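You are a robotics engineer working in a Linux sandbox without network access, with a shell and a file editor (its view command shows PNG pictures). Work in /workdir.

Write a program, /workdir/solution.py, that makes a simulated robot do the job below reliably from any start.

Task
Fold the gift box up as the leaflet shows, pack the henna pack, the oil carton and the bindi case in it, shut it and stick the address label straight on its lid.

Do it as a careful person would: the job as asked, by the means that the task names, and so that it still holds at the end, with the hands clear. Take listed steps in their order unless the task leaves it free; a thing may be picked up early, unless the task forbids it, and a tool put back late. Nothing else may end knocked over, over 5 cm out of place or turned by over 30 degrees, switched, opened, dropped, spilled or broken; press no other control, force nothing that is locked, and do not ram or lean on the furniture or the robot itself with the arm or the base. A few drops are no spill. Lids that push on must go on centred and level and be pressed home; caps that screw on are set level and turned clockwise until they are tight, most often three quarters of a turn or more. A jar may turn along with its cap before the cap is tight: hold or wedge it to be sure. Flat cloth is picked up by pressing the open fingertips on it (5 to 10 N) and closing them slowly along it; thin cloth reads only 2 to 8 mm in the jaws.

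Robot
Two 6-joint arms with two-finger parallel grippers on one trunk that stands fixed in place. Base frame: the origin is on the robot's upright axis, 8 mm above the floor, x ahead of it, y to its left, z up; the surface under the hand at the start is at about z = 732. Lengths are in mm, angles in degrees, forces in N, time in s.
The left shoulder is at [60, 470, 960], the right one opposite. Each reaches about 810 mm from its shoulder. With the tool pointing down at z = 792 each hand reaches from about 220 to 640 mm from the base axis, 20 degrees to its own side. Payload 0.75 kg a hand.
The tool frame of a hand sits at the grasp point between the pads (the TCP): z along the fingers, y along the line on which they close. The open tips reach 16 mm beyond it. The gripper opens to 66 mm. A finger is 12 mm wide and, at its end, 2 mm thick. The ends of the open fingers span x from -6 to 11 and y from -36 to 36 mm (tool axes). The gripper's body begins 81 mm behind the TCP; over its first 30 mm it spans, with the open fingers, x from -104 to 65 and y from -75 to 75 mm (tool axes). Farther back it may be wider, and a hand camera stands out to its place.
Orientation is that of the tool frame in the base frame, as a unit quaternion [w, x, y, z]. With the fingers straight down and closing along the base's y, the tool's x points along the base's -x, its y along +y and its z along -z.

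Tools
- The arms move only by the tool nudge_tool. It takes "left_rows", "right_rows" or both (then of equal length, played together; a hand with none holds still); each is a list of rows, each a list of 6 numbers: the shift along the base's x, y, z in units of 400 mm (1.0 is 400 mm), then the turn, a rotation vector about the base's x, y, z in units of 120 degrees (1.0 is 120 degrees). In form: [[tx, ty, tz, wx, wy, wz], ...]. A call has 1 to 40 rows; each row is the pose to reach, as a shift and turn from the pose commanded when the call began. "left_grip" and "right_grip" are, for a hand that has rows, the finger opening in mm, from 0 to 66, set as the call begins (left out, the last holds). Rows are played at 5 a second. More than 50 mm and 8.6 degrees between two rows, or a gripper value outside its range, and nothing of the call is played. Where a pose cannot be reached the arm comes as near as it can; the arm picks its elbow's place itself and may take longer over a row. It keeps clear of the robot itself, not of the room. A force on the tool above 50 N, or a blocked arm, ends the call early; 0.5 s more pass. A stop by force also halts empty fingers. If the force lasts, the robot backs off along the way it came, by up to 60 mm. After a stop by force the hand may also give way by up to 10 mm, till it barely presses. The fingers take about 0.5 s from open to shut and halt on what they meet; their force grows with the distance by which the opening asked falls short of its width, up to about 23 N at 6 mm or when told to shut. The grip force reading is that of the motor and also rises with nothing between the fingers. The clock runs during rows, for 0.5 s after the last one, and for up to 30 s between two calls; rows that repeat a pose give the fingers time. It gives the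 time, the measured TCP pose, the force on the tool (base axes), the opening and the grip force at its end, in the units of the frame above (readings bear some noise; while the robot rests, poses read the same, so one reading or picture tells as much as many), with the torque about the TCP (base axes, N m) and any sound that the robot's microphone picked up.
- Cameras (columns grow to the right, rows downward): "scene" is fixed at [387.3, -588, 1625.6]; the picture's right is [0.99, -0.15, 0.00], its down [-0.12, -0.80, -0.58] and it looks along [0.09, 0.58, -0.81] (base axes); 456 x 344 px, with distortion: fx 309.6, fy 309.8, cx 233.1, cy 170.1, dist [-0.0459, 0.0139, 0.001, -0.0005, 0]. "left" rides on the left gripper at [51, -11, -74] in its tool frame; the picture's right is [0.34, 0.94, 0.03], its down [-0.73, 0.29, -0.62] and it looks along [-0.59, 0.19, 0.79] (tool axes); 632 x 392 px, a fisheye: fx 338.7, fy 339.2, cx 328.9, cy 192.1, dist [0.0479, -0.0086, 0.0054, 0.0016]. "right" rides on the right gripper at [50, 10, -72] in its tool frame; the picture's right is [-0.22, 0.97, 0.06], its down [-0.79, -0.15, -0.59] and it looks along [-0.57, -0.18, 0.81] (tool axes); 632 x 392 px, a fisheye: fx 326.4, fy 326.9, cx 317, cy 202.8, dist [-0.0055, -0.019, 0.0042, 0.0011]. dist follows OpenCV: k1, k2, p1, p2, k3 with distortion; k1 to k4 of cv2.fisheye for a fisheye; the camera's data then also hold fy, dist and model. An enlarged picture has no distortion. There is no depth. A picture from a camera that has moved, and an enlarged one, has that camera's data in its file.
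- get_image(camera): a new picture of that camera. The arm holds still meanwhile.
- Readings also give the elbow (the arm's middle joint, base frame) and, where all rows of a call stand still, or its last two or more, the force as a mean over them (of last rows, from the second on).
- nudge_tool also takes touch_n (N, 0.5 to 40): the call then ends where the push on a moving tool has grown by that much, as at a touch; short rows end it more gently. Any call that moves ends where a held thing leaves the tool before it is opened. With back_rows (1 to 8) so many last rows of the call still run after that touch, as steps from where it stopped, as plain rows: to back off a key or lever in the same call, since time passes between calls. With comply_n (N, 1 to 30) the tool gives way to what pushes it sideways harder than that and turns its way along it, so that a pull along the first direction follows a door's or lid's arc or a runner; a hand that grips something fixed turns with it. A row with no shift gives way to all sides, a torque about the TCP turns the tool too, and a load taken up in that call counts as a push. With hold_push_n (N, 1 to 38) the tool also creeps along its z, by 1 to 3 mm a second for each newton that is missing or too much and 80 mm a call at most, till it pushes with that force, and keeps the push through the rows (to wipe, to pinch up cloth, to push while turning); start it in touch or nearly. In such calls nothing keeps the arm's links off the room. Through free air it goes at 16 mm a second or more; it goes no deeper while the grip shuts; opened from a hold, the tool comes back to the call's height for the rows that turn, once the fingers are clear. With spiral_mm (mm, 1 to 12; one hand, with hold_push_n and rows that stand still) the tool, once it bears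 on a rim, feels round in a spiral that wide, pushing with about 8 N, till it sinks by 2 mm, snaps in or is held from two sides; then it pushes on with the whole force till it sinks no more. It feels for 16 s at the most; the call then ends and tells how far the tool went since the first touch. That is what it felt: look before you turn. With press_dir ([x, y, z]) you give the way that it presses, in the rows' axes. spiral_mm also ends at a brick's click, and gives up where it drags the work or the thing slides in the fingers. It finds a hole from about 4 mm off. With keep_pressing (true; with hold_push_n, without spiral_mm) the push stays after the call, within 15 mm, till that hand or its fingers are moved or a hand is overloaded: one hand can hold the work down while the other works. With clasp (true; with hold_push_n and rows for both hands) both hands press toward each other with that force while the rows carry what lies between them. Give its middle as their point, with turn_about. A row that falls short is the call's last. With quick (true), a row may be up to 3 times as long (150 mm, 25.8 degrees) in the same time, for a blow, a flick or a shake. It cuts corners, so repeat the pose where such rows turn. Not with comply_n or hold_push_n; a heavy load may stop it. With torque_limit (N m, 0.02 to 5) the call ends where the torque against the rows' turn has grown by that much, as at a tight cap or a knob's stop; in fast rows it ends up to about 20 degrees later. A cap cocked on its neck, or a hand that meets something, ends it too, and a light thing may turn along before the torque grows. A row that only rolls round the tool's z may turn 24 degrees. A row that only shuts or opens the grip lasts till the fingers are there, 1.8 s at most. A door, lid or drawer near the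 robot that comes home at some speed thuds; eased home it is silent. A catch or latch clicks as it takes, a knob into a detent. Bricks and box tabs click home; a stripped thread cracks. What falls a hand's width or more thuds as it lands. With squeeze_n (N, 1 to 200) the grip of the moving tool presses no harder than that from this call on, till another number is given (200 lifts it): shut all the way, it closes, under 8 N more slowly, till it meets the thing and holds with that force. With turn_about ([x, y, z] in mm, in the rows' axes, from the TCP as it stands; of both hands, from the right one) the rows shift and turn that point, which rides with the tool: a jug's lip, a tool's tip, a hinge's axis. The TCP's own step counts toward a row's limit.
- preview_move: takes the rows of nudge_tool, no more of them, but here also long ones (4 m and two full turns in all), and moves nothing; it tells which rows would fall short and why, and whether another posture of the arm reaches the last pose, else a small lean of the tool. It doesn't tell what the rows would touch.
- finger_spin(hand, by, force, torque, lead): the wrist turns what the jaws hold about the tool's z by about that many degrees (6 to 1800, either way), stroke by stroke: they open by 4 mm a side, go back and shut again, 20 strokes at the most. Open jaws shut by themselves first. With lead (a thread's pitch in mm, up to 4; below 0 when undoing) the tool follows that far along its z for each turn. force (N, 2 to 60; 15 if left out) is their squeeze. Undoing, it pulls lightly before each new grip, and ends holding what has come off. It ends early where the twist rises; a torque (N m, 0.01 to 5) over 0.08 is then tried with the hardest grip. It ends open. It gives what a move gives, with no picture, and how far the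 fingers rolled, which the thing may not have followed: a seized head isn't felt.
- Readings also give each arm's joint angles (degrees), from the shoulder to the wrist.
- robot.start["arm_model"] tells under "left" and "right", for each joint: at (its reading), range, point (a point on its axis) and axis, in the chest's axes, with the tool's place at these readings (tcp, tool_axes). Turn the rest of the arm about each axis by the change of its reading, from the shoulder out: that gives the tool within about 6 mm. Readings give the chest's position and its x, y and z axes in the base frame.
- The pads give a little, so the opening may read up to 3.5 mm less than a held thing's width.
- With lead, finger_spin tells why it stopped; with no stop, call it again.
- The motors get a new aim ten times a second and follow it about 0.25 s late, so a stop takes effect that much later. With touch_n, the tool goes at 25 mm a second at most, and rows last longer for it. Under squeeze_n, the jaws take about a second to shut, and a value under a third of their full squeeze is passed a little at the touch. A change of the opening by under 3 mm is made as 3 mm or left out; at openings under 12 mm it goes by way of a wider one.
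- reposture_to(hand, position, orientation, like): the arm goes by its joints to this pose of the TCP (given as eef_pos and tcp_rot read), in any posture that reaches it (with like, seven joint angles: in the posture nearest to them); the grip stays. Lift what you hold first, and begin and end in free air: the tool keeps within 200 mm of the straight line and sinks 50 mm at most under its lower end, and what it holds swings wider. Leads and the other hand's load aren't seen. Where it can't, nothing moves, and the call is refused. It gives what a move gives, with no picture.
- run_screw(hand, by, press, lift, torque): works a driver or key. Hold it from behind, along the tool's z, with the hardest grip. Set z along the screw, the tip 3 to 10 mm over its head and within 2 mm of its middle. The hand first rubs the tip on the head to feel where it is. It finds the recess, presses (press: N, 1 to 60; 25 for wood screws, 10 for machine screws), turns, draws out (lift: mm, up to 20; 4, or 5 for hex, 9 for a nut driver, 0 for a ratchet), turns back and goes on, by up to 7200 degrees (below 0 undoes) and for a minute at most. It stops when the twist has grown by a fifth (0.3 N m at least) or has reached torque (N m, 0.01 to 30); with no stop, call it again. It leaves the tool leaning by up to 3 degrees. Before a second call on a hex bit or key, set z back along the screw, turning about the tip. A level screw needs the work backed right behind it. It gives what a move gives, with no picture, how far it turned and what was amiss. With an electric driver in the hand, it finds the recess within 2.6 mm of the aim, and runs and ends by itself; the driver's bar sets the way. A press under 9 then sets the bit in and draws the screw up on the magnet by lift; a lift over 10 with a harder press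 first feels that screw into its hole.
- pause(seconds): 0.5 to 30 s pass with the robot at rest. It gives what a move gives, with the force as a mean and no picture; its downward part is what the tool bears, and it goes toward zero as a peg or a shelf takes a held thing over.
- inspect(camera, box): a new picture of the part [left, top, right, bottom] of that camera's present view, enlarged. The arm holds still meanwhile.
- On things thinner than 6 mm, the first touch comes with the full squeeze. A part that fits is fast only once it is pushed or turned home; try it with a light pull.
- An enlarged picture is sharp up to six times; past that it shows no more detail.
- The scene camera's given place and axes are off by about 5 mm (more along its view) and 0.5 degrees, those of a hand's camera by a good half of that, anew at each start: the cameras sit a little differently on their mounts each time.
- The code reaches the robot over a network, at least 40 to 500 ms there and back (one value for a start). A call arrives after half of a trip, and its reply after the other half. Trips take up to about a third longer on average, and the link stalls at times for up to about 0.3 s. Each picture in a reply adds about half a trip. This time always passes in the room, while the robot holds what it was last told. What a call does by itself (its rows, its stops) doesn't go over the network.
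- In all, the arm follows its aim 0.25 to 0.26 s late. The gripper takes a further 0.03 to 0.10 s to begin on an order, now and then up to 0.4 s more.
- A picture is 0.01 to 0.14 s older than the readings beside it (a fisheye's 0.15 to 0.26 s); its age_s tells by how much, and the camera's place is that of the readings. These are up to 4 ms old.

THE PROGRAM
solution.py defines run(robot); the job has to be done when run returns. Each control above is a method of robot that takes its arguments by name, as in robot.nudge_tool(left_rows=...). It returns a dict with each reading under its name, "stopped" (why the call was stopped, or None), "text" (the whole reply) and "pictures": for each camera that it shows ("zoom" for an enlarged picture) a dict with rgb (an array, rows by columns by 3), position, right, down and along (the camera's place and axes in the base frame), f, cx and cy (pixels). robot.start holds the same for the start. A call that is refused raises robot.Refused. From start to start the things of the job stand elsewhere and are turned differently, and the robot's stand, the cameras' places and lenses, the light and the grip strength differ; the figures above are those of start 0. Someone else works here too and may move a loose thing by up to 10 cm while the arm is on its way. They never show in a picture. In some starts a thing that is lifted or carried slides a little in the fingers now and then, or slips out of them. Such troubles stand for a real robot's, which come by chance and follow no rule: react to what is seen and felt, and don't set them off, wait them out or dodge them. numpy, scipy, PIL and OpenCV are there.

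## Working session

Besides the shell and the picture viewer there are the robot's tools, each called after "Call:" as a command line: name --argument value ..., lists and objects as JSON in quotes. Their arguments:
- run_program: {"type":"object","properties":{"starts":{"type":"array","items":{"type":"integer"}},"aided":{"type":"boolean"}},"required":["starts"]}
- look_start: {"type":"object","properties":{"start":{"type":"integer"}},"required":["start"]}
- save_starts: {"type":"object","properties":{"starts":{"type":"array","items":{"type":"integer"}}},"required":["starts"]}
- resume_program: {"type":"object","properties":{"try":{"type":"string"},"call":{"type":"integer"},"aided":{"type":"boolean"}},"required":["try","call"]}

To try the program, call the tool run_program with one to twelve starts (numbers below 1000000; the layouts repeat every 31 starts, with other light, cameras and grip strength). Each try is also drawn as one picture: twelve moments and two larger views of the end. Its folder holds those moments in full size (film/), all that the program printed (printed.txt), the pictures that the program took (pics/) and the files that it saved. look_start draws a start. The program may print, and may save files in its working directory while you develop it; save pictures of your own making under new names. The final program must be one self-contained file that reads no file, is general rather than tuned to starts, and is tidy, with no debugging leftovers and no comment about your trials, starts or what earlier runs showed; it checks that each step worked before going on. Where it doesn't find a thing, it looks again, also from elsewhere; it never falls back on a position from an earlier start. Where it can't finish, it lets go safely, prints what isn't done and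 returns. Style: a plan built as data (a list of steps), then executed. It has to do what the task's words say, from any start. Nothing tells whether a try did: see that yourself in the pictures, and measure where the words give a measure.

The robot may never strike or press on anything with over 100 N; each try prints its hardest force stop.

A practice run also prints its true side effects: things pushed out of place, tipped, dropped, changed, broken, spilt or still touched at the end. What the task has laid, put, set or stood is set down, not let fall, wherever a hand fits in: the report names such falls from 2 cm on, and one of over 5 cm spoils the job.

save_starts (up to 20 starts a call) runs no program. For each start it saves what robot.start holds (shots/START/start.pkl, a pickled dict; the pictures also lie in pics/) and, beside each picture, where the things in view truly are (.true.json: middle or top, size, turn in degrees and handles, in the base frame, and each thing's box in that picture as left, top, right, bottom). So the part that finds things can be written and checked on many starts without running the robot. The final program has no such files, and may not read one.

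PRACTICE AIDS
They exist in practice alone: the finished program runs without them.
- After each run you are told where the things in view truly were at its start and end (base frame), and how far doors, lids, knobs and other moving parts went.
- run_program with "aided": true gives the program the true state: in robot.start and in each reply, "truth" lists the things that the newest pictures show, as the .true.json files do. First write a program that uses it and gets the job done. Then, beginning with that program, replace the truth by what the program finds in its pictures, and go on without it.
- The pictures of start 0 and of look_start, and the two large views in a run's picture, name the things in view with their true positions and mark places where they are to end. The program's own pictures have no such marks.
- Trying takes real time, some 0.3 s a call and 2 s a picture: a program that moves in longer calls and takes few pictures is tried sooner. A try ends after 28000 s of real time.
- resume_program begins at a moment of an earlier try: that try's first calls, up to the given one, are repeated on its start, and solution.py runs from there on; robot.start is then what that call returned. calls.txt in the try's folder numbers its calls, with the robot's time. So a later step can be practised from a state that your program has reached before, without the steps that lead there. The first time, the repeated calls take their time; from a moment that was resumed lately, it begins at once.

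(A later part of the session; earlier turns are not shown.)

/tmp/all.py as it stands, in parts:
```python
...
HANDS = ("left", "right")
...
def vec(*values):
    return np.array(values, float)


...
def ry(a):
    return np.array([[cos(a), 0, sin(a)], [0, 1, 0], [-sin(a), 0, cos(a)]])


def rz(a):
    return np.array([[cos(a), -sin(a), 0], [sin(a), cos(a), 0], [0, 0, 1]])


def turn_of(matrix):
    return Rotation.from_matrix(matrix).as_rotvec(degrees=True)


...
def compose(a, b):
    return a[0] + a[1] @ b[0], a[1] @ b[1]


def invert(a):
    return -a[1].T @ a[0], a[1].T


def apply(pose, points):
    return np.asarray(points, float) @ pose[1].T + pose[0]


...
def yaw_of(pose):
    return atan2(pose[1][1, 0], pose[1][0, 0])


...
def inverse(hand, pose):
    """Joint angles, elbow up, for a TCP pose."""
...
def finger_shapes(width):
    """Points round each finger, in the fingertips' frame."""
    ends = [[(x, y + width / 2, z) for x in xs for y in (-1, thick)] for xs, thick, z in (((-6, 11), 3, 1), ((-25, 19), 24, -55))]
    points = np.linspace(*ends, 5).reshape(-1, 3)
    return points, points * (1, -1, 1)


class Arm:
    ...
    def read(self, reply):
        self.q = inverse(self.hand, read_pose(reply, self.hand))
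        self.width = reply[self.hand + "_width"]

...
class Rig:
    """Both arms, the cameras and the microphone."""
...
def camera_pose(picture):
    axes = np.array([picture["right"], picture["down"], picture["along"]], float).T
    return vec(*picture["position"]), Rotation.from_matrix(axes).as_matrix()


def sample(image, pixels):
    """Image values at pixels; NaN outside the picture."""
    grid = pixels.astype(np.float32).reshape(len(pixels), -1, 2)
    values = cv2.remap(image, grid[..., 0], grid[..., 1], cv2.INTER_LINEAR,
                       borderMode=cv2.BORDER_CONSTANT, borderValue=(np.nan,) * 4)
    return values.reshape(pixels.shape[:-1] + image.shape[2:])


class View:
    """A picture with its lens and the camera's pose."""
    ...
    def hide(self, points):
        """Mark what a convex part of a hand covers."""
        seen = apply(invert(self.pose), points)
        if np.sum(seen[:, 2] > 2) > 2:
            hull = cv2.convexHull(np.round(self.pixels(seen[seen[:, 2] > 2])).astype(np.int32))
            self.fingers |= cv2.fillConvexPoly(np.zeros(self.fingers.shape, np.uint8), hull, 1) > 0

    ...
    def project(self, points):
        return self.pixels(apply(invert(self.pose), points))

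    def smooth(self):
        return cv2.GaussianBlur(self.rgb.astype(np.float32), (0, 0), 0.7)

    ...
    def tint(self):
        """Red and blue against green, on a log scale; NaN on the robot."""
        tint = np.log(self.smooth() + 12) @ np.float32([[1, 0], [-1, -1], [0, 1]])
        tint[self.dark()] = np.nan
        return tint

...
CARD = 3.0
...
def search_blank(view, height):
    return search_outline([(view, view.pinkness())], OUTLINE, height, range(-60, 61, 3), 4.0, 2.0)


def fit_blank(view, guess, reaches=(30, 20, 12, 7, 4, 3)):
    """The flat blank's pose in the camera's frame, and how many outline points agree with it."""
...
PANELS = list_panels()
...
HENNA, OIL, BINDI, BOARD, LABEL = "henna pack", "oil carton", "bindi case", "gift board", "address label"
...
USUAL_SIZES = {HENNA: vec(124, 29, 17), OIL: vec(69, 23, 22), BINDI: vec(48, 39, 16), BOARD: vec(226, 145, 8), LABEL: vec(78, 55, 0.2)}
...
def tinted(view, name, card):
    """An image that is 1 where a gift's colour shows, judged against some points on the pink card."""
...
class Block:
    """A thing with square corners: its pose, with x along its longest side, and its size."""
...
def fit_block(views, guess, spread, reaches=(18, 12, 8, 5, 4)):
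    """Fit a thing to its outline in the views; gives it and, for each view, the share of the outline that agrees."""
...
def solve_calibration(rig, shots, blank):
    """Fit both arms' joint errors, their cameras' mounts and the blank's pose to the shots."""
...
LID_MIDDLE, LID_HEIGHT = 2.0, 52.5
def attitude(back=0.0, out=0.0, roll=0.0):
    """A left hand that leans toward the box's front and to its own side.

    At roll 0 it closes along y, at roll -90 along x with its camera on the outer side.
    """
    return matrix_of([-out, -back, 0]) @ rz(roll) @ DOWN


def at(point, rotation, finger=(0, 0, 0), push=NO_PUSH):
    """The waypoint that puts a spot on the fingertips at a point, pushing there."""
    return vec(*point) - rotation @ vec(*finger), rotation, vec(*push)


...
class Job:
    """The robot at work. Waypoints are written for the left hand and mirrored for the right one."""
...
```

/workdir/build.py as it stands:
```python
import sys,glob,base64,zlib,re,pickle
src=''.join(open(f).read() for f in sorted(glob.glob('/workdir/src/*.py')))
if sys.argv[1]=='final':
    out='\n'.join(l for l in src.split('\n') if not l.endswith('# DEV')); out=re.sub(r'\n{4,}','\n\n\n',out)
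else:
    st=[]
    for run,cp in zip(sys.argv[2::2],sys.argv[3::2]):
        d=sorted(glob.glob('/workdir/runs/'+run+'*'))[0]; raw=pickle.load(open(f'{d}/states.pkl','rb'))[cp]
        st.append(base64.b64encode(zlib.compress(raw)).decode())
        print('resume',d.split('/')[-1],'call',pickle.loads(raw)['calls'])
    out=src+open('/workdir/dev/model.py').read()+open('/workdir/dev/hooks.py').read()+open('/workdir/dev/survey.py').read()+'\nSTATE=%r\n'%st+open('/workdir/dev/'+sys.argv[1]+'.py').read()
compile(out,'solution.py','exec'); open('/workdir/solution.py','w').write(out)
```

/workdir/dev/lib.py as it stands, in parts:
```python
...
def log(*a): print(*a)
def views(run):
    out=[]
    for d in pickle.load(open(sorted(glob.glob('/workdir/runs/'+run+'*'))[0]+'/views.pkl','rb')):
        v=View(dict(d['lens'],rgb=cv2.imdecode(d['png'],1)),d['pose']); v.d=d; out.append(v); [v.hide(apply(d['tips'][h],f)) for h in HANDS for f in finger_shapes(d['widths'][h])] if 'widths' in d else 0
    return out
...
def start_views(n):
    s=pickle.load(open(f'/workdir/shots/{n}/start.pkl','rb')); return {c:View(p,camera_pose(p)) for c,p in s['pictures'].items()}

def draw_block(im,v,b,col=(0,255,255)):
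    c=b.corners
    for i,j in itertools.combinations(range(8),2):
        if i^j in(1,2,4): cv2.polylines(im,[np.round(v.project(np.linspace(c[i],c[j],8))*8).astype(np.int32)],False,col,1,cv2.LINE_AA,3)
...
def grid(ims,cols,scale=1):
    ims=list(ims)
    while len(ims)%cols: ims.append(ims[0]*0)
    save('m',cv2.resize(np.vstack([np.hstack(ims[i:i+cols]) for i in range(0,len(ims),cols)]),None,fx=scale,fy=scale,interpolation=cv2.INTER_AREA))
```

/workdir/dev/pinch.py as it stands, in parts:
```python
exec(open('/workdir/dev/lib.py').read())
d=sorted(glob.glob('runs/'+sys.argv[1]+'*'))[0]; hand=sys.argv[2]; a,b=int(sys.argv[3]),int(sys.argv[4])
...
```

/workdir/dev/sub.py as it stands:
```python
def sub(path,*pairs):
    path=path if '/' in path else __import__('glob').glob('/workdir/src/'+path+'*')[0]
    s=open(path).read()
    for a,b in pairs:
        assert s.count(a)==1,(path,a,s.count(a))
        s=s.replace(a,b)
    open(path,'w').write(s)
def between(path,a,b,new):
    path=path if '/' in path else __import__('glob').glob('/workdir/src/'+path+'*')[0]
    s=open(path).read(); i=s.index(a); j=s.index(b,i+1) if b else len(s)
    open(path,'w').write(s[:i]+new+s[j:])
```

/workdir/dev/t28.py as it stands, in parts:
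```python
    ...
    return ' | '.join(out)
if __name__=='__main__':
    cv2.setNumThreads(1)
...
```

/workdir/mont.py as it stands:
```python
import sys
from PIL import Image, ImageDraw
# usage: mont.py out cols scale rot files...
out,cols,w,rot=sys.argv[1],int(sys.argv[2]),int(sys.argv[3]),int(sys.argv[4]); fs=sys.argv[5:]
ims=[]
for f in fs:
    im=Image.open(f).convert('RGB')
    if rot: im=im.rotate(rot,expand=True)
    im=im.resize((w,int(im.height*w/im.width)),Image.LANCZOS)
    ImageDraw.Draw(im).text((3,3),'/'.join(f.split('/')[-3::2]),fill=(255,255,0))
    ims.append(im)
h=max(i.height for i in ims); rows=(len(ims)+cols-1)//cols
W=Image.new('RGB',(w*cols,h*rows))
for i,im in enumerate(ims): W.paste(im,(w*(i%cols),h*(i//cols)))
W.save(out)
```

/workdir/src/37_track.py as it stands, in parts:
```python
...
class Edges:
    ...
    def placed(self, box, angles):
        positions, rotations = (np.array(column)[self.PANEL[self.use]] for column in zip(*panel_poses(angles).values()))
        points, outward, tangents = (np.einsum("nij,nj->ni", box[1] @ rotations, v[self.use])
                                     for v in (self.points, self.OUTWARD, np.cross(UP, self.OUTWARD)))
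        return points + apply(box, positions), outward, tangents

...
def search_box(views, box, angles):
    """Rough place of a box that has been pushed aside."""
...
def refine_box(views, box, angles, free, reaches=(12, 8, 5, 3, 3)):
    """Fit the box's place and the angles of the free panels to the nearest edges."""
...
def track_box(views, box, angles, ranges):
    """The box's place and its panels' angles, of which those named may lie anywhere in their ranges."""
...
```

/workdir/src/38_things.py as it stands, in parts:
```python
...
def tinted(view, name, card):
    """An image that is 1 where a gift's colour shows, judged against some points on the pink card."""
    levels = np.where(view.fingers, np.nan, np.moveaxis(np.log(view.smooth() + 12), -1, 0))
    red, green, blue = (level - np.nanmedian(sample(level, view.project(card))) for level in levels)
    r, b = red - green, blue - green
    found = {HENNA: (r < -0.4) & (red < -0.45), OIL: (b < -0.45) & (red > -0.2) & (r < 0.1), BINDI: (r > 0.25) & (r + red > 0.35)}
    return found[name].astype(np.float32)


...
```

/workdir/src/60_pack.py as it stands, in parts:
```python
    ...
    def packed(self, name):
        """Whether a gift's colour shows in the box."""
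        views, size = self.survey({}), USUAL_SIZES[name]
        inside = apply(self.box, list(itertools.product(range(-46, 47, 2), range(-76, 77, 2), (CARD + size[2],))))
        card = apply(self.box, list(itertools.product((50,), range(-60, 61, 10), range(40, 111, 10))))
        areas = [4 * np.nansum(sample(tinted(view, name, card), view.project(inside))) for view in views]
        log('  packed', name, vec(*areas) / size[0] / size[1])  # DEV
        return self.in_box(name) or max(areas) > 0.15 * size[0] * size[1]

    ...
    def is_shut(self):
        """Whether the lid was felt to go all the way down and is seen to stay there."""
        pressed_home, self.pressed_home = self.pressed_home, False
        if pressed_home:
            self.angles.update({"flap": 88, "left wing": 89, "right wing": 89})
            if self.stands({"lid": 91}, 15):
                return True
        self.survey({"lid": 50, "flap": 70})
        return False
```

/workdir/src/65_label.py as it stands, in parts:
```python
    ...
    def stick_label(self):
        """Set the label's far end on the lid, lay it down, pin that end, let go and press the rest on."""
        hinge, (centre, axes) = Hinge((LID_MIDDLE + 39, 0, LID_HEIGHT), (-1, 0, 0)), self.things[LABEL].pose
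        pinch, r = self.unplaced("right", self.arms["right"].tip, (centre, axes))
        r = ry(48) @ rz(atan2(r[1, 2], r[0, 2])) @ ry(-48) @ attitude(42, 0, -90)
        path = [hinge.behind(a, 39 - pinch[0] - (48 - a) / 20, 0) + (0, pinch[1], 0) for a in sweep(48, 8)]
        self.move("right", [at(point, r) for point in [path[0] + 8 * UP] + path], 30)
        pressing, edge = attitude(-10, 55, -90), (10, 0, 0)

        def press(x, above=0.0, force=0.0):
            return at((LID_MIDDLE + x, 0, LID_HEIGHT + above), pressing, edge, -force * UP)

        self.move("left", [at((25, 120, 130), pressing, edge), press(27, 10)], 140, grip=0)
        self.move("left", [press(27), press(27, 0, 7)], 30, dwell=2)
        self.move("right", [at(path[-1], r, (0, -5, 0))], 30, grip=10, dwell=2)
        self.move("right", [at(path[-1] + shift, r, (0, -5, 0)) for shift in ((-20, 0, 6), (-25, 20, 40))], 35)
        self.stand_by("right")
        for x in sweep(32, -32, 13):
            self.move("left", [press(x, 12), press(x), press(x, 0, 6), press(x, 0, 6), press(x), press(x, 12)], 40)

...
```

```bash
cd /workdir && cat > dev/tint.py <<'E'
exec(open('/workdir/dev/lib.py').read())
import re,os
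def mk(d):
    v=View(dict(d['lens'],rgb=cv2.imdecode(d['png'],1)),d['pose']); v.d=d; [v.hide(apply(d['tips'][h],f)) for h in HANDS for f in finger_shapes(d['widths'][h])]; return v
if not os.path.exists('/tmp/tint.pkl'):
  out=[]
  for d in sorted(sum((glob.glob('runs/%s*'%r) for r in('082','087','090','095')),[])):
    if not os.path.exists(d+'/states.pkl'): continue
    S=pickle.load(open(d+'/states.pkl','rb')); V=pickle.load(open(d+'/views.pkl','rb'))
    for s in (17,18,19,20):
        if 's%d'%s in S:
            st=pickle.loads(S['s%d'%s]); vs=[mk(v) for v in V if v['call']<=st['calls']][-3:] if 0 else [mk(v) for v in [v for v in V if v['call']<=st['calls']][-3:]]
            out.append((d[5:],s-17,[(v.lens,v.rgb,v.pose,v.fingers,st['job']['box']) for v in vs]))
  for d,k,fs,z,g in (('098_start94',2,('535_left','536_right','538_right'),743.5,(385,0)),('098_start96',3,('649_left','650_right','652_left'),744.5,(385,0))):
    row=[]
    for f in fs:
        p=json.load(open(f'runs/{d}/pics/{f}.json')); p['rgb']=cv2.imread(f'runs/{d}/pics/{f}.png')[...,::-1]; v=View(p,camera_pose(p))
        A=dict(dict.fromkeys(PANELS,89.5),**{n:0 for n in('floor','lid','flap','left wing','right wing')})
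        b=search_box([v],(vec(*g,z),rz(0)),A); b,_=refine_box([v],b,A,[]); row.append((v.lens,v.rgb,v.pose,v.fingers,b))
    out.append((d,k,row))
  pickle.dump(out,open('/tmp/tint.pkl','wb'))
DATA=[]
for d,k,row in pickle.load(open('/tmp/tint.pkl','rb')):
    vs=[]
    for lens,rgb,pose,fingers,box in row:
        v=View(dict(lens,rgb=rgb),pose); v.fingers=fingers; v.box=box; vs.append(v)
    DATA.append((d,k,vs))
def pts(v,name): return apply(v.box,list(itertools.product(range(-46,47,2),range(-76,77,2),(CARD+USUAL_SIZES[name][2],))))
def cardpts(v): return apply(v.box,list(itertools.product((50,),range(-60,61,10),range(40,111,10))))
def report(fn):
    for i,n in enumerate((HENNA,OIL,BINDI)):
        r=[(max(fn(v,n) for v in vs)/USUAL_SIZES[n][:2].prod(),d[:3]+'/'+d[9:],k) for d,k,vs in DATA]
        print(n,'present',' '.join('%.2f %s:%d'%x for x in sorted(x for x in r if x[2]>i)[:6]),'| absent',' '.join('%.2f %s:%d'%x for x in sorted(x for x in r if x[2]<=i)[-4:]))
if __name__=='__main__':
    print(len(DATA)); report(lambda v,n:4*np.nansum(sample(tinted(v,n,cardpts(v)),v.project(pts(v,n)))))
    # chroma scatter by stage
    ims=[]
    for ax in (0,1):
      for k in range(4):
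        H=np.zeros((300,300))
        for d,kk,vs in DATA:
            if kk!=k: continue
            for v in vs:
                L=np.log(v.smooth()+12); L[v.fingers]=np.nan; c=np.nanmedian(sample(L,v.project(cardpts(v))),0); x=sample(L,v.project(pts(v,OIL)))-c; x=x[np.isfinite(x[:,0])]
                r,b=x[:,0]-x[:,1],x[:,2]-x[:,1]
                H+=np.histogram2d(-(b if ax==0 else x[:,0]),r,300,[[-1,2] if ax else [-1.5,1.5],[-1.5,1.5]])[0]
        im=cv2.applyColorMap(np.uint8(np.clip(np.log1p(H)*38,0,255)),cv2.COLORMAP_TURBO)[...,::-1].copy()
        for t in range(0,300,50): im[t,::3]=255; im[::3,t]=255
        ims.append(im)
    grid(ims,4)
E
time python3 dev/tint.py
```

```text
162
henna pack present 0.27 095/73:3 0.29 095/73:1 0.30 095/73:2 0.36 095/45:2 0.36 095/45:3 0.37 095/72:3 | absent 0.00 095/72:0 0.00 095/73:0 0.00 095/74:0 0.00 095/76:0
oil carton present 0.09 098/94:2 0.52 095/70:3 0.54 095/70:2 0.60 090/63:2 0.63 090/63:3 0.70 095/45:2 | absent 0.01 082/7:1 0.02 095/39:1 0.02 090/75:1 0.03 095/69:1
bindi case present 0.00 098/96:3 0.26 095/72:3 0.28 095/66:3 0.38 095/70:3 0.42 095/74:3 0.43 090/49:3 | absent 0.00 095/76:0 0.00 095/76:1 0.00 095/76:2 0.00 098/94:2
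real	0m34.362s
user	0m24.935s
sys	0m3.130s
```

View /workdir/pics/m.png

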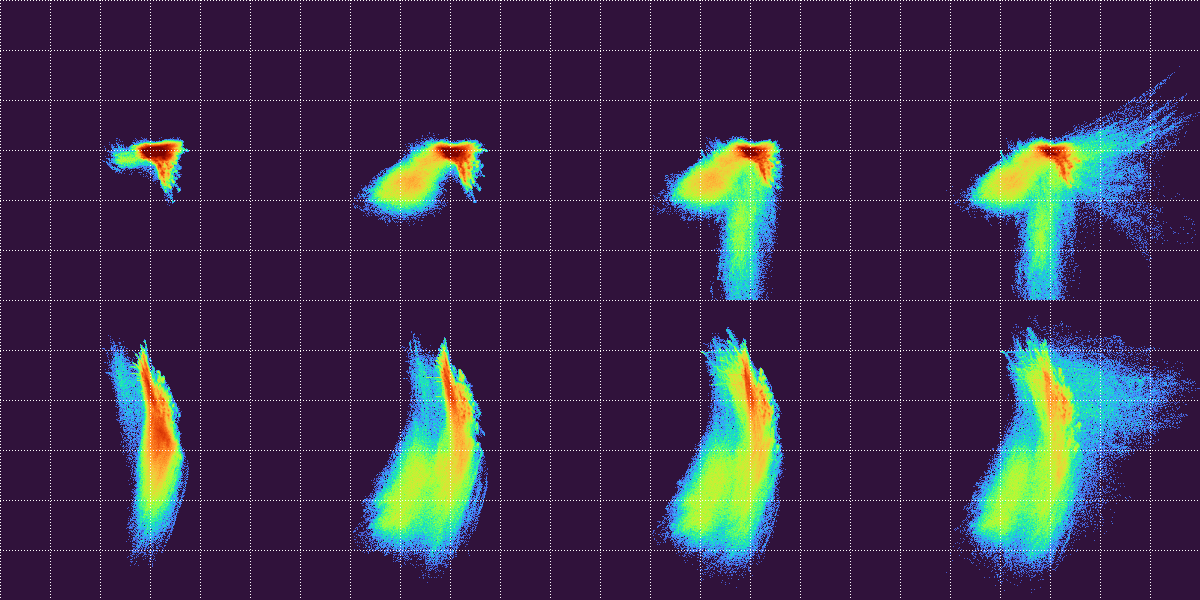

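```bash
cd /workdir && cat > /tmp/t.py <<'E'
__name__='x'; exec(open('/workdir/dev/tint.py').read())
C={}
def feats(v,n):
    if (id(v),n) not in C:
        L=np.log(v.smooth()+12); L[v.fingers]=np.nan; c=np.nanmedian(sample(L,v.project(cardpts(v))),0); x=sample(L,v.project(pts(v,n)))-c
        C[id(v),n]=x[:,0]-x[:,1],x[:,2]-x[:,1],x[:,0]
    return C[id(v),n]
for f in (lambda r,b,red:{HENNA:(r<-.25)&(r+b<-.5),OIL:(b<-.5)&(abs(r+.08)<.18),BINDI:r>.33},
          lambda r,b,red:{HENNA:(r<-.28)&(b<-.18),OIL:(b<-.55)&(abs(r+.08)<.2),BINDI:(r>.36)|((r>.25)&(r+red>.35))},
          lambda r,b,red:{HENNA:(r<-.3)&(b<-.15),OIL:(b<-.6)&(r>-.3),BINDI:(r>.33-.3*np.clip(red,0,.4))}):
    report(lambda v,n:4*np.sum(f(*feats(v,n))[n])); print()
E
python3 /tmp/t.py
```

```text
henna pack present 0.73 095/73:3 0.74 095/72:3 0.77 095/74:3 0.78 095/73:2 0.78 090/62:3 0.80 095/72:2 | absent 0.00 087/46:0 0.02 095/76:0 0.06 082/7:0 0.07 082/6:0
oil carton present 0.53 095/70:2 0.57 095/70:3 0.59 087/41:3 0.64 090/63:2 0.65 090/63:3 0.66 087/41:2 | absent 0.06 095/66:1 0.06 087/37:1 0.21 095/67:1 0.27 090/50:1
bindi case present 0.51 095/70:3 0.52 090/49:3 0.63 090/75:3 0.66 082/7:3 0.68 090/64:3 0.70 095/72:3 | absent 0.01 095/66:1 0.02 087/37:2 0.08 095/45:0 0.12 095/45:1

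henna pack present 0.57 087/36:3 0.66 087/36:2 0.66 095/73:3 0.67 082/11:2 0.67 095/74:3 0.68 082/8:3 | absent 0.00 095/76:0 0.00 095/69:0 0.02 082/6:0 0.03 082/7:0
oil carton present 0.50 095/70:2 0.53 090/63:2 0.53 095/70:3 0.55 090/63:3 0.69 087/41:3 0.69 082/11:2 | absent 0.01 087/46:1 0.04 087/37:1 0.09 095/67:1 0.20 090/50:1
bindi case present 0.48 090/49:3 0.51 095/70:3 0.64 095/72:3 0.65 090/64:3 0.66 098/96:3 0.68 095/66:3 | absent 0.00 095/76:0 0.00 095/76:1 0.00 095/76:2 0.00 098/94:2

henna pack present 0.58 095/73:3 0.62 087/36:3 0.64 095/73:2 0.66 095/45:3 0.68 095/73:1 0.69 095/72:3 | absent 0.00 082/0:0 0.02 095/69:0 0.03 082/6:0 0.09 082/7:0
oil carton present 0.40 090/63:3 0.41 090/63:2 0.48 095/70:2 0.50 082/11:2 0.53 095/70:3 0.59 098/94:2 | absent 0.01 087/37:1 0.01 087/46:1 0.05 090/50:1 0.06 095/67:1
bindi case present 0.53 090/49:3 0.53 095/70:3 0.70 095/72:3 0.70 090/75:3 0.70 090/64:3 0.72 098/96:3 | absent 0.01 095/66:1 0.02 087/37:2 0.08 095/45:0 0.12 095/45:1
```

```bash
cd /workdir && python3 - <<'E'
exec(open('/workdir/dev/sub.py').read())
sub('38',("{HENNA: (r < -0.4) & (red < -0.45), OIL: (b < -0.45) & (red > -0.2) & (r < 0.1), BINDI: (r > 0.25) & (r + red > 0.35)}","{HENNA: (r < -0.28) & (b < -0.18), OIL: (b < -0.6) & (r > -0.3), BINDI: r > np.clip(0.35 - red, 0.25, 0.36)}"))
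sub('60',("max(areas) > 0.15 *","max(areas) > 0.18 *"))
E
python3 dev/tint.py; A=runs/098_start78/pics; python3 mont.py pics/m.png 3 460 0 $A/715_right.png $A/738_left.png $A/740_left.png $A/761_right.png $A/767_left.png $A/771_left.png; for f in 715 761; do cut -c1-45 $A/${f}_right.json; echo; done
```

```text
162
henna pack present 0.59 087/36:3 0.65 095/73:3 0.66 082/11:2 0.67 095/74:3 0.67 087/36:2 0.69 082/8:2 | absent 0.00 095/76:0 0.01 095/69:0 0.02 082/6:0 0.03 082/7:0
oil carton present 0.40 090/63:3 0.41 090/63:2 0.49 095/70:2 0.50 082/11:2 0.53 095/70:3 0.60 098/94:2 | absent 0.02 087/37:1 0.02 087/46:1 0.04 090/50:1 0.05 095/67:1
bindi case present 0.49 090/49:3 0.52 095/70:3 0.64 095/72:3 0.66 098/96:3 0.66 090/64:3 0.67 095/66:3 | absent 0.00 098/94:2 0.00 095/45:1 0.00 087/37:2 0.00 095/45:0
{"position": [223.1, -50.4, 963.6], "right": 

{"position": [227.1, -51.3, 963.5], "right": 
```

View /workdir/pics/m.png

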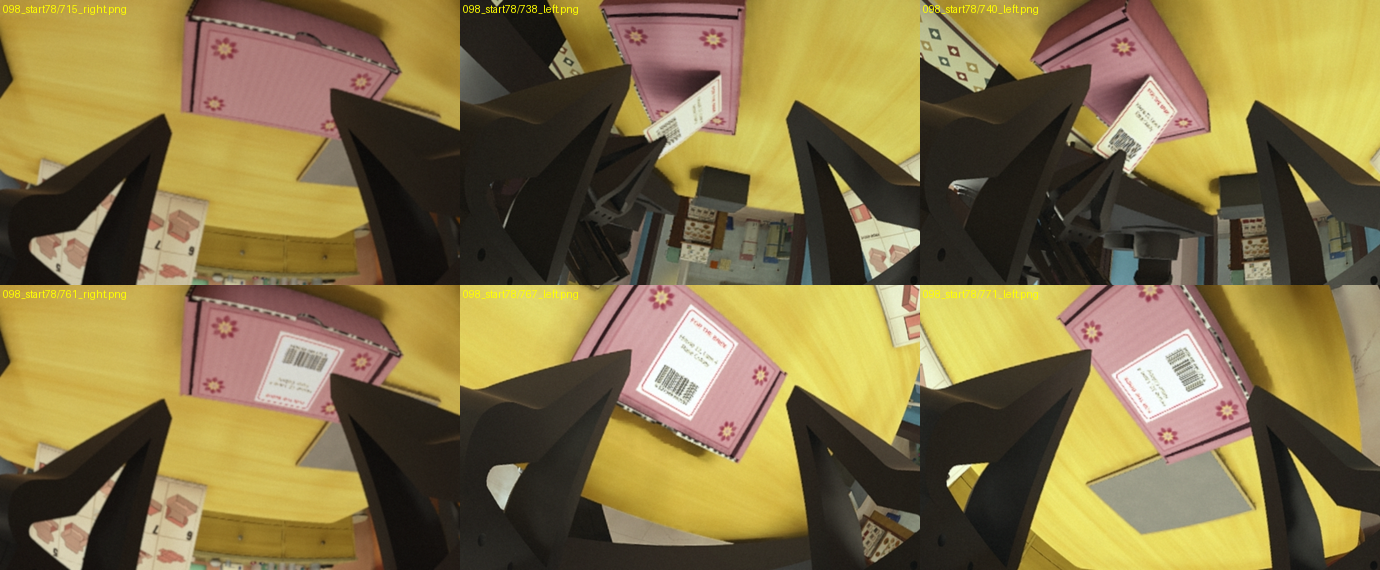

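Call:
save_starts --starts '[78]'

```text
shots/78: start.pkl, pics/000_scene.true.json, pics/000_right.true.json, pics/000_left.true.json
```

```bash
cd /workdir && cat > dev/replay.py <<'E'
exec(open('/workdir/dev/lib.py').read())
def replay(run,n):
    class Rb: start=pickle.load(open(f'/workdir/shots/{n}/start.pkl','rb'))
    rig=Rig(Rb)
    def view(f):
        h=f.split('_')[1]; p=json.load(open(f'runs/{run}/pics/{f}.json')); p['rgb']=cv2.imread(f'runs/{run}/pics/{f}.png')[...,::-1].copy()
        t=compose(camera_pose(p),invert(rig.given_mounts[h])); rig.arms[h].q=inverse(h,(t[0]-16*t[1][:,2],t[1]))
        v=View(p,compose(rig.arms[h].tip,rig.mounts[h])); [v.hide(apply(rig.arms[h].tip,x)) for x in finger_shapes(66)]; return v
    F=[f.split('/')[-1][:-4] for f in sorted(glob.glob(f'runs/{run}/pics/*.png'))]; F=[f for f in F if int(f[:3])>0]
    v=view(F[0]); s,_=fit_blank(v,search_blank(v,740)); p=compose(v.pose,s); blank=p[0],rz(yaw_of(p)); shots={h:[] for h in HANDS}
    for f in F[1:21]:
        v=view(f); s,a=fit_blank(v,blank)
        if a<100: s,a=fit_blank(v,search_blank(v,blank[0][2]))
        if a>=90: shots[f[4:]].append((rig.arms[f[4:]].q,s))
    blank,m=solve_calibration(rig,shots,blank); return rig,view,blank
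E
cat > /tmp/t.py <<'E'
exec(open('/workdir/dev/replay.py').read()); log=lambda *a:0
rig,view,blank=replay('098_start78',78); print(blank[0],yaw_of(blank))
A=dict(dict.fromkeys(PANELS,89.5),floor=0,lid=91)
for fs in (('712_left','713_right','715_right'),('758_left','759_right','761_right')):
    box,_=track_box([view(f) for f in fs],(vec(373,-14,blank[0][2])+(blank[0]-vec(318,-61,0))*(1,1,0),rz(-9)),A,{'lid':(80,92)}); print(box[0],yaw_of(box))
job=Job(rig); job.box=box; over=job.placed("right", at((0, 0, LID_HEIGHT + 58), attitude(42, 0, -90)))[:2]
guess = Block(LABEL, (apply(over, (2, 0, 22.6)), box[1] @ ry(48)), USUAL_SIZES[LABEL])
vs=[view('738_left'),view('740_left')]; [v.hide(apply(over,x)) for v in vs for x in finger_shapes(0)]
l,sh=fit_block(vs, guess, (4, 4, 1, 0.01, 4, 8, 3, 3, 0.01), (30, 20, 12, 8, 5, 4)); print(apply(invert(guess.pose),l.pose[0]),l.size,sh,turn_of(guess.pose[1].T@l.pose[1]))
l2,sh=fit_block(vs, guess, (4, 4, 4, 2, 4, 8, 3, .3, 0.01), (30, 20, 12, 8, 5, 4)); print(apply(invert(guess.pose),l2.pose[0]),l2.size,sh,turn_of(guess.pose[1].T@l2.pose[1]))
ims=[]
for v in vs:
    im=v.rgb.copy(); draw_block(im,v,guess,(0,0,255)); draw_block(im,v,l,(0,200,0)); ims.append(im[60:260,200:420])
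grid(ims,2,2.2)
E
python3 /tmp/t.py
```

```text
[318.27 -60.32 744.08] 0.17474126062958067
[372.05 -14.37 744.08] -9.331890310383121
[371.59 -13.96 744.08] -9.254516085873515
[  3.02 -11.58  -8.58] [82.79 59.76  0.2 ] [0.83 0.87] [-0.    3.   -0.48]
[  3.06 -10.03  -7.82] [82.61 55.08  0.2 ] [0.81 0.87] [-3.07  3.56 -0.57]
```

View /workdir/pics/m.png

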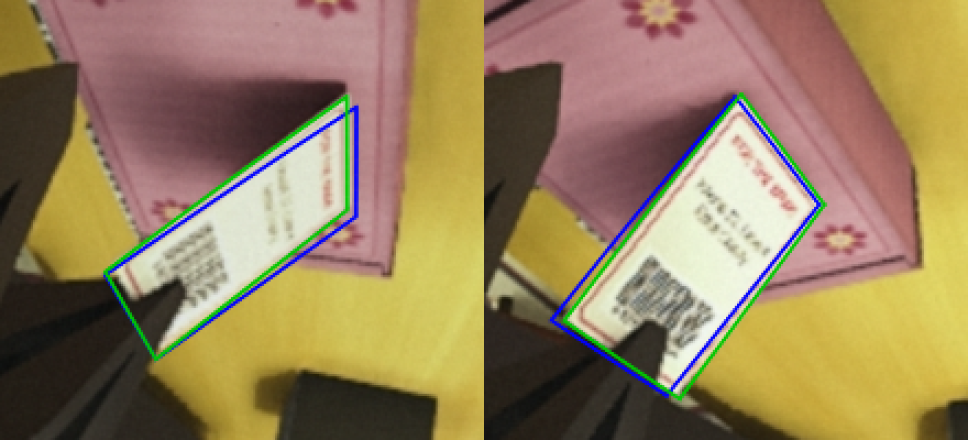

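```bash
cd /workdir && cat > dev/labfit.py <<'E'
exec(open('/workdir/dev/replay.py').read()); log=lambda *a:0
import os
def mk(d):
    v=View(dict(d['lens'],rgb=cv2.imdecode(d['png'],1)),d['pose']); [v.hide(apply(d['tips'][h],f)) for h in HANDS for f in finger_shapes(d['widths'][h])]; return v
if not os.path.exists('/tmp/lab.pkl'):
    out=[]
    for d in sorted(sum((glob.glob('runs/%s*'%r) for r in('087','090','095')),[])):
        S=pickle.load(open(d+'/states.pkl','rb'))
        if 's27' not in S: continue
        st=pickle.loads(S['s26']); T=pickle.loads(S['s27'])['truth']; ds=[v for v in pickle.load(open(d+'/views.pkl','rb')) if v['call']<=st['calls']][-2:]
        box=st['job']['box']; e=(vec(*T[LABEL]['centre'])-T['gift box lid']['centre'])@box[1]
        out.append((d[5:],[(v.lens,v.rgb,v.pose,v.fingers) for v in map(mk,ds)],(apply(ds[0]['tips']['right'],(2,0,22.6)),box[1]@ry(48)),e))
    rig,view,blank=replay('098_start78',78); job=Job(rig); box=job.box=vec(372.05,-14.37,744.08),rz(-9.33); over=job.placed("right", at((0, 0, LID_HEIGHT + 58), attitude(42, 0, -90)))[:2]
    vs=[view('738_left'),view('740_left')]; [v.hide(apply(over,x)) for v in vs for x in finger_shapes(0)]
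    out.append(('098_start78',[(v.lens,v.rgb,v.pose,v.fingers) for v in vs],(apply(over,(2,0,22.6)),box[1]@ry(48)),vec(3,9,2)@box[1]))
    pickle.dump(out,open('/tmp/lab.pkl','wb'))
R=(30,20,12,8,5,4)
VAR={'now':(4,4,1,.01,4,8,3,3,.01),'z0':(4,4,.01,.01,4,8,3,3,.01),'s0':(4,4,1,.01,4,8,.01,.01,.01),'both':(4,4,.01,.01,4,8,.01,.01,.01),'z.1':(4,4,.1,.01,4,8,.1,.1,.01)}
def one(x):
    d,row,g,e=x; vs=[]
    for lens,rgb,pose,f in row: v=View(dict(lens,rgb=rgb),pose); v.fingers=f; vs.append(v)
    r=[]
    for k,s in VAR.items():
        l,sh=fit_block(vs,Block(LABEL,g,USUAL_SIZES[LABEL]),s,R); r.append([*apply(invert(g),l.pose[0]),turn_of(g[1].T@l.pose[1])[2],sh.mean()])
    r=np.array(r); return np.c_[e[:2]+r[0,:2]-r[:,:2],r[:,3]-r[0,3],r[:,4]],e[:2]+r[0,:2]
import multiprocessing as mp
D=pickle.load(open('/tmp/lab.pkl','rb')); O=mp.Pool(4).map(one,D); A=np.array([o[0] for o in O]); N=np.array([o[1] for o in O]); print(len(D))
for i,k in enumerate(VAR): print(k,'mean',A[:,i].mean(0),'sd',A[:,i].std(0),'min',A[:,i].min(0),'max',A[:,i].max(0),'78:',A[-1,i])
print('no fit',N.mean(0),N.std(0),N.min(0),N.max(0))
E
time python3 dev/labfit.py
```

```text
30
now mean [1.59 0.84 0.   0.84] sd [1.61 2.16 0.   0.02] min [-1.03 -2.03  0.    0.75] max [5.9  9.37 0.   0.88] 78: [1.5  9.37 0.   0.84]
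z0 mean [ 1.86 -1.11 -0.34  0.8 ] sd [1.53 1.3  0.33 0.08] min [-0.63 -3.62 -1.14  0.47] max [6.04 1.77 0.31 0.87] 78: [ 2.66  0.5  -0.8   0.47]
s0 mean [ 1.72 -0.03  0.04  0.82] sd [1.65 1.65 0.18 0.04] min [-0.96 -2.76 -0.45  0.63] max [6.05 4.56 0.63 0.86] 78: [0.38 4.56 0.63 0.63]
both mean [ 2.14 -1.19 -0.35  0.8 ] sd [1.56 1.28 0.54 0.07] min [-0.29 -3.71 -1.9   0.49] max [6.45 1.64 0.64 0.86] 78: [ 2.17 -0.14 -1.9   0.49]
z.1 mean [ 2.13 -1.17 -0.35  0.8 ] sd [1.56 1.28 0.52 0.07] min [-0.3  -3.69 -1.83  0.49] max [6.44 1.66 0.59 0.86] 78: [ 2.3  -0.12 -1.83  0.49]
no fit [4.09 0.03] [1.58 0.9 ] [ 0.92 -1.87] [7.49 2.47]
real	0m15.151s
user	0m20.897s
sys	0m1.340s
```

```bash
cd /workdir && python3 - <<'E'
exec(open('/workdir/dev/sub.py').read())
sub('65',("(4, 4, 1, 0.01, 4, 8, 3, 3, 0.01)","(4, 4, 1, 0.01, 4, 8, 0.01, 0.01, 0.01)"),("LID_MIDDLE + 39, 0, LID_HEIGHT","LID_MIDDLE + 37, 0, LID_HEIGHT"))
E
python3 - <<'E'
import pickle,glob,re
for d in sorted(glob.glob('/workdir/runs/095*')+glob.glob('/workdir/runs/090*')+glob.glob('/workdir/runs/097*')):
    R=pickle.load(open(d+'/rec.pkl','rb')); cp={int(m[1]):int(m[0]) for m in re.findall(r'checkpoint s(\d+) call (\d+)',open(d+'/log.txt').read())}
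    o=[]
    for r in R:
        for t in r['o'].get('truth') or []:
            if 'wing' in t['name']:
                a=[v for k,v in t.items() if k in('turned_to','angle','at','position','value')]
                if not a: print(t); raise SystemExit
                if a[0]<-2:
                    c=max(c for c in cp if c<r['call']); o.append('%s s%d+%d:%.0f'%(t['name'][9],cp[c],r['call']-c,a[0]))
    if o: print(d[-11:],o[:4],len(o))
E
```

```text
{'name': 'gift box right lid wing', 'centre': [493.0, -90.0, 751.0], 'handles': [[504.0, -106.0, 751.0]], 'moves': 'turns', 'axis': [-1.0, -0.03, 0.0], 'pivot': [490.0, -70.0, 751.0], 'now': 0.0, 'shut_open': [90.0, 0.0]}
```

```bash
cd /workdir && python3 - <<'E'
import pickle,glob,re
for d in sorted(glob.glob('/workdir/runs/095*')+glob.glob('/workdir/runs/090*')+glob.glob('/workdir/runs/097*')):
    R=pickle.load(open(d+'/rec.pkl','rb')); cp={int(m[1]):int(m[0]) for m in re.findall(r'checkpoint s(\d+) call (\d+)',open(d+'/log.txt').read())}
    o=[]
    for r in R:
        for t in r['o'].get('truth') or []:
            if 'wing' in t['name'] and t['now']<-1.5:
                c=max(c for c in cp if c<r['call']); o.append('%s s%d+%d:%.0f'%(t['name'][9],cp[c],r['call']-c,t['now']))
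    if o: print(d[-11:],o[:4],len(o))
E
```

```text
090_start40 ['r s6+13:-22', 'r s6+15:-10', 'r s6+16:-10', 'r s6+17:-10'] 239
090_start43 ['l s6+15:-20', 'l s6+17:-8', 'l s6+18:-8', 'l s6+19:-8'] 214
090_start45 ['r s6+13:-23', 'r s6+15:-11', 'r s6+16:-11', 'r s6+17:-11'] 128
090_start46 ['l s6+13:-24', 'l s6+15:-11', 'l s6+16:-11', 'l s6+17:-11'] 228
090_start49 ['r s6+12:-17', 'r s6+14:-7', 'r s6+15:-7', 'r s6+16:-7'] 248
090_start50 ['l s6+13:-24', 'l s6+15:-11', 'l s6+16:-11', 'l s6+17:-11'] 219
090_start62 ['r s6+38:-25', 'r s6+40:-12', 'r s6+41:-12', 'r s6+42:-12'] 221
090_start63 ['l s6+14:-14'] 1
090_start64 ['l s6+14:-15', 'l s6+16:-5', 'l s6+17:-5', 'l s6+18:-5'] 236
090_start75 ['l s6+13:-16', 'l s6+15:-5', 'l s6+16:-5', 'l s6+17:-5'] 243
095_start39 ['r s6+18:-20', 'r s6+20:-9', 'r s6+21:-9', 'r s6+22:-9'] 227
095_start45 ['r s6+18:-23', 'r s6+20:-10', 'r s6+21:-10', 'r s6+22:-10'] 216
095_start66 ['l s6+18:-21', 'l s6+20:-10', 'l s6+21:-10', 'l s6+22:-10'] 271
095_start67 ['l s6+18:-26', 'l s6+20:-12', 'l s6+21:-12', 'l s6+22:-12'] 234
095_start68 ['l s6+18:-24', 'l s6+20:-11', 'l s6+21:-11', 'l s6+22:-11'] 212
095_start69 ['r s6+18:-20', 'r s6+20:-8', 'r s6+21:-8', 'r s6+22:-8'] 255
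095_start70 ['r s6+18:-21', 'r s6+20:-9', 'r s6+21:-9', 'r s6+22:-9'] 233
095_start71 ['r s6+18:-15', 'r s6+20:-4', 'r s6+21:-4', 'r s6+22:-4'] 231
095_start72 ['l s6+18:-22', 'l s6+20:-10', 'l s6+21:-10', 'l s6+22:-10'] 229
095_start73 ['l s6+18:-15', 'l s6+20:-2', 'l s6+21:-2', 'l s6+22:-2'] 219
095_start74 ['l s6+18:-23', 'l s6+20:-11', 'l s6+21:-11', 'l s6+22:-11'] 223
095_start76 ['r s6+18:-20', 'r s6+20:-9', 'r s6+21:-9', 'r s6+22:-9'] 227
097_start67 ['l s16+1:-12', 'l s16+2:-12', 'l s16+3:-12', 'l s16+4:-12'] 9
```

```bash
cd /workdir && python3 build.py final && awk 'length>140' solution.py | wc -l && diff dev/solution_098.py solution.py | grep -c '^>' && python3 - <<'E'
import glob,cv2,numpy as np
ims=[]
for d in sorted(glob.glob('/workdir/runs/098*')):
    im=cv2.imread(d+'/film.png')[600:1000,55:585]; ims.append(cv2.resize(im[:330,:400],None,fx=.85,fy=.85,interpolation=cv2.INTER_AREA))
cv2.imwrite('/workdir/pics/m.png',np.vstack([np.hstack(ims[i:i+4]) for i in (0,4,8)]))
E
```

```text
0
4
```

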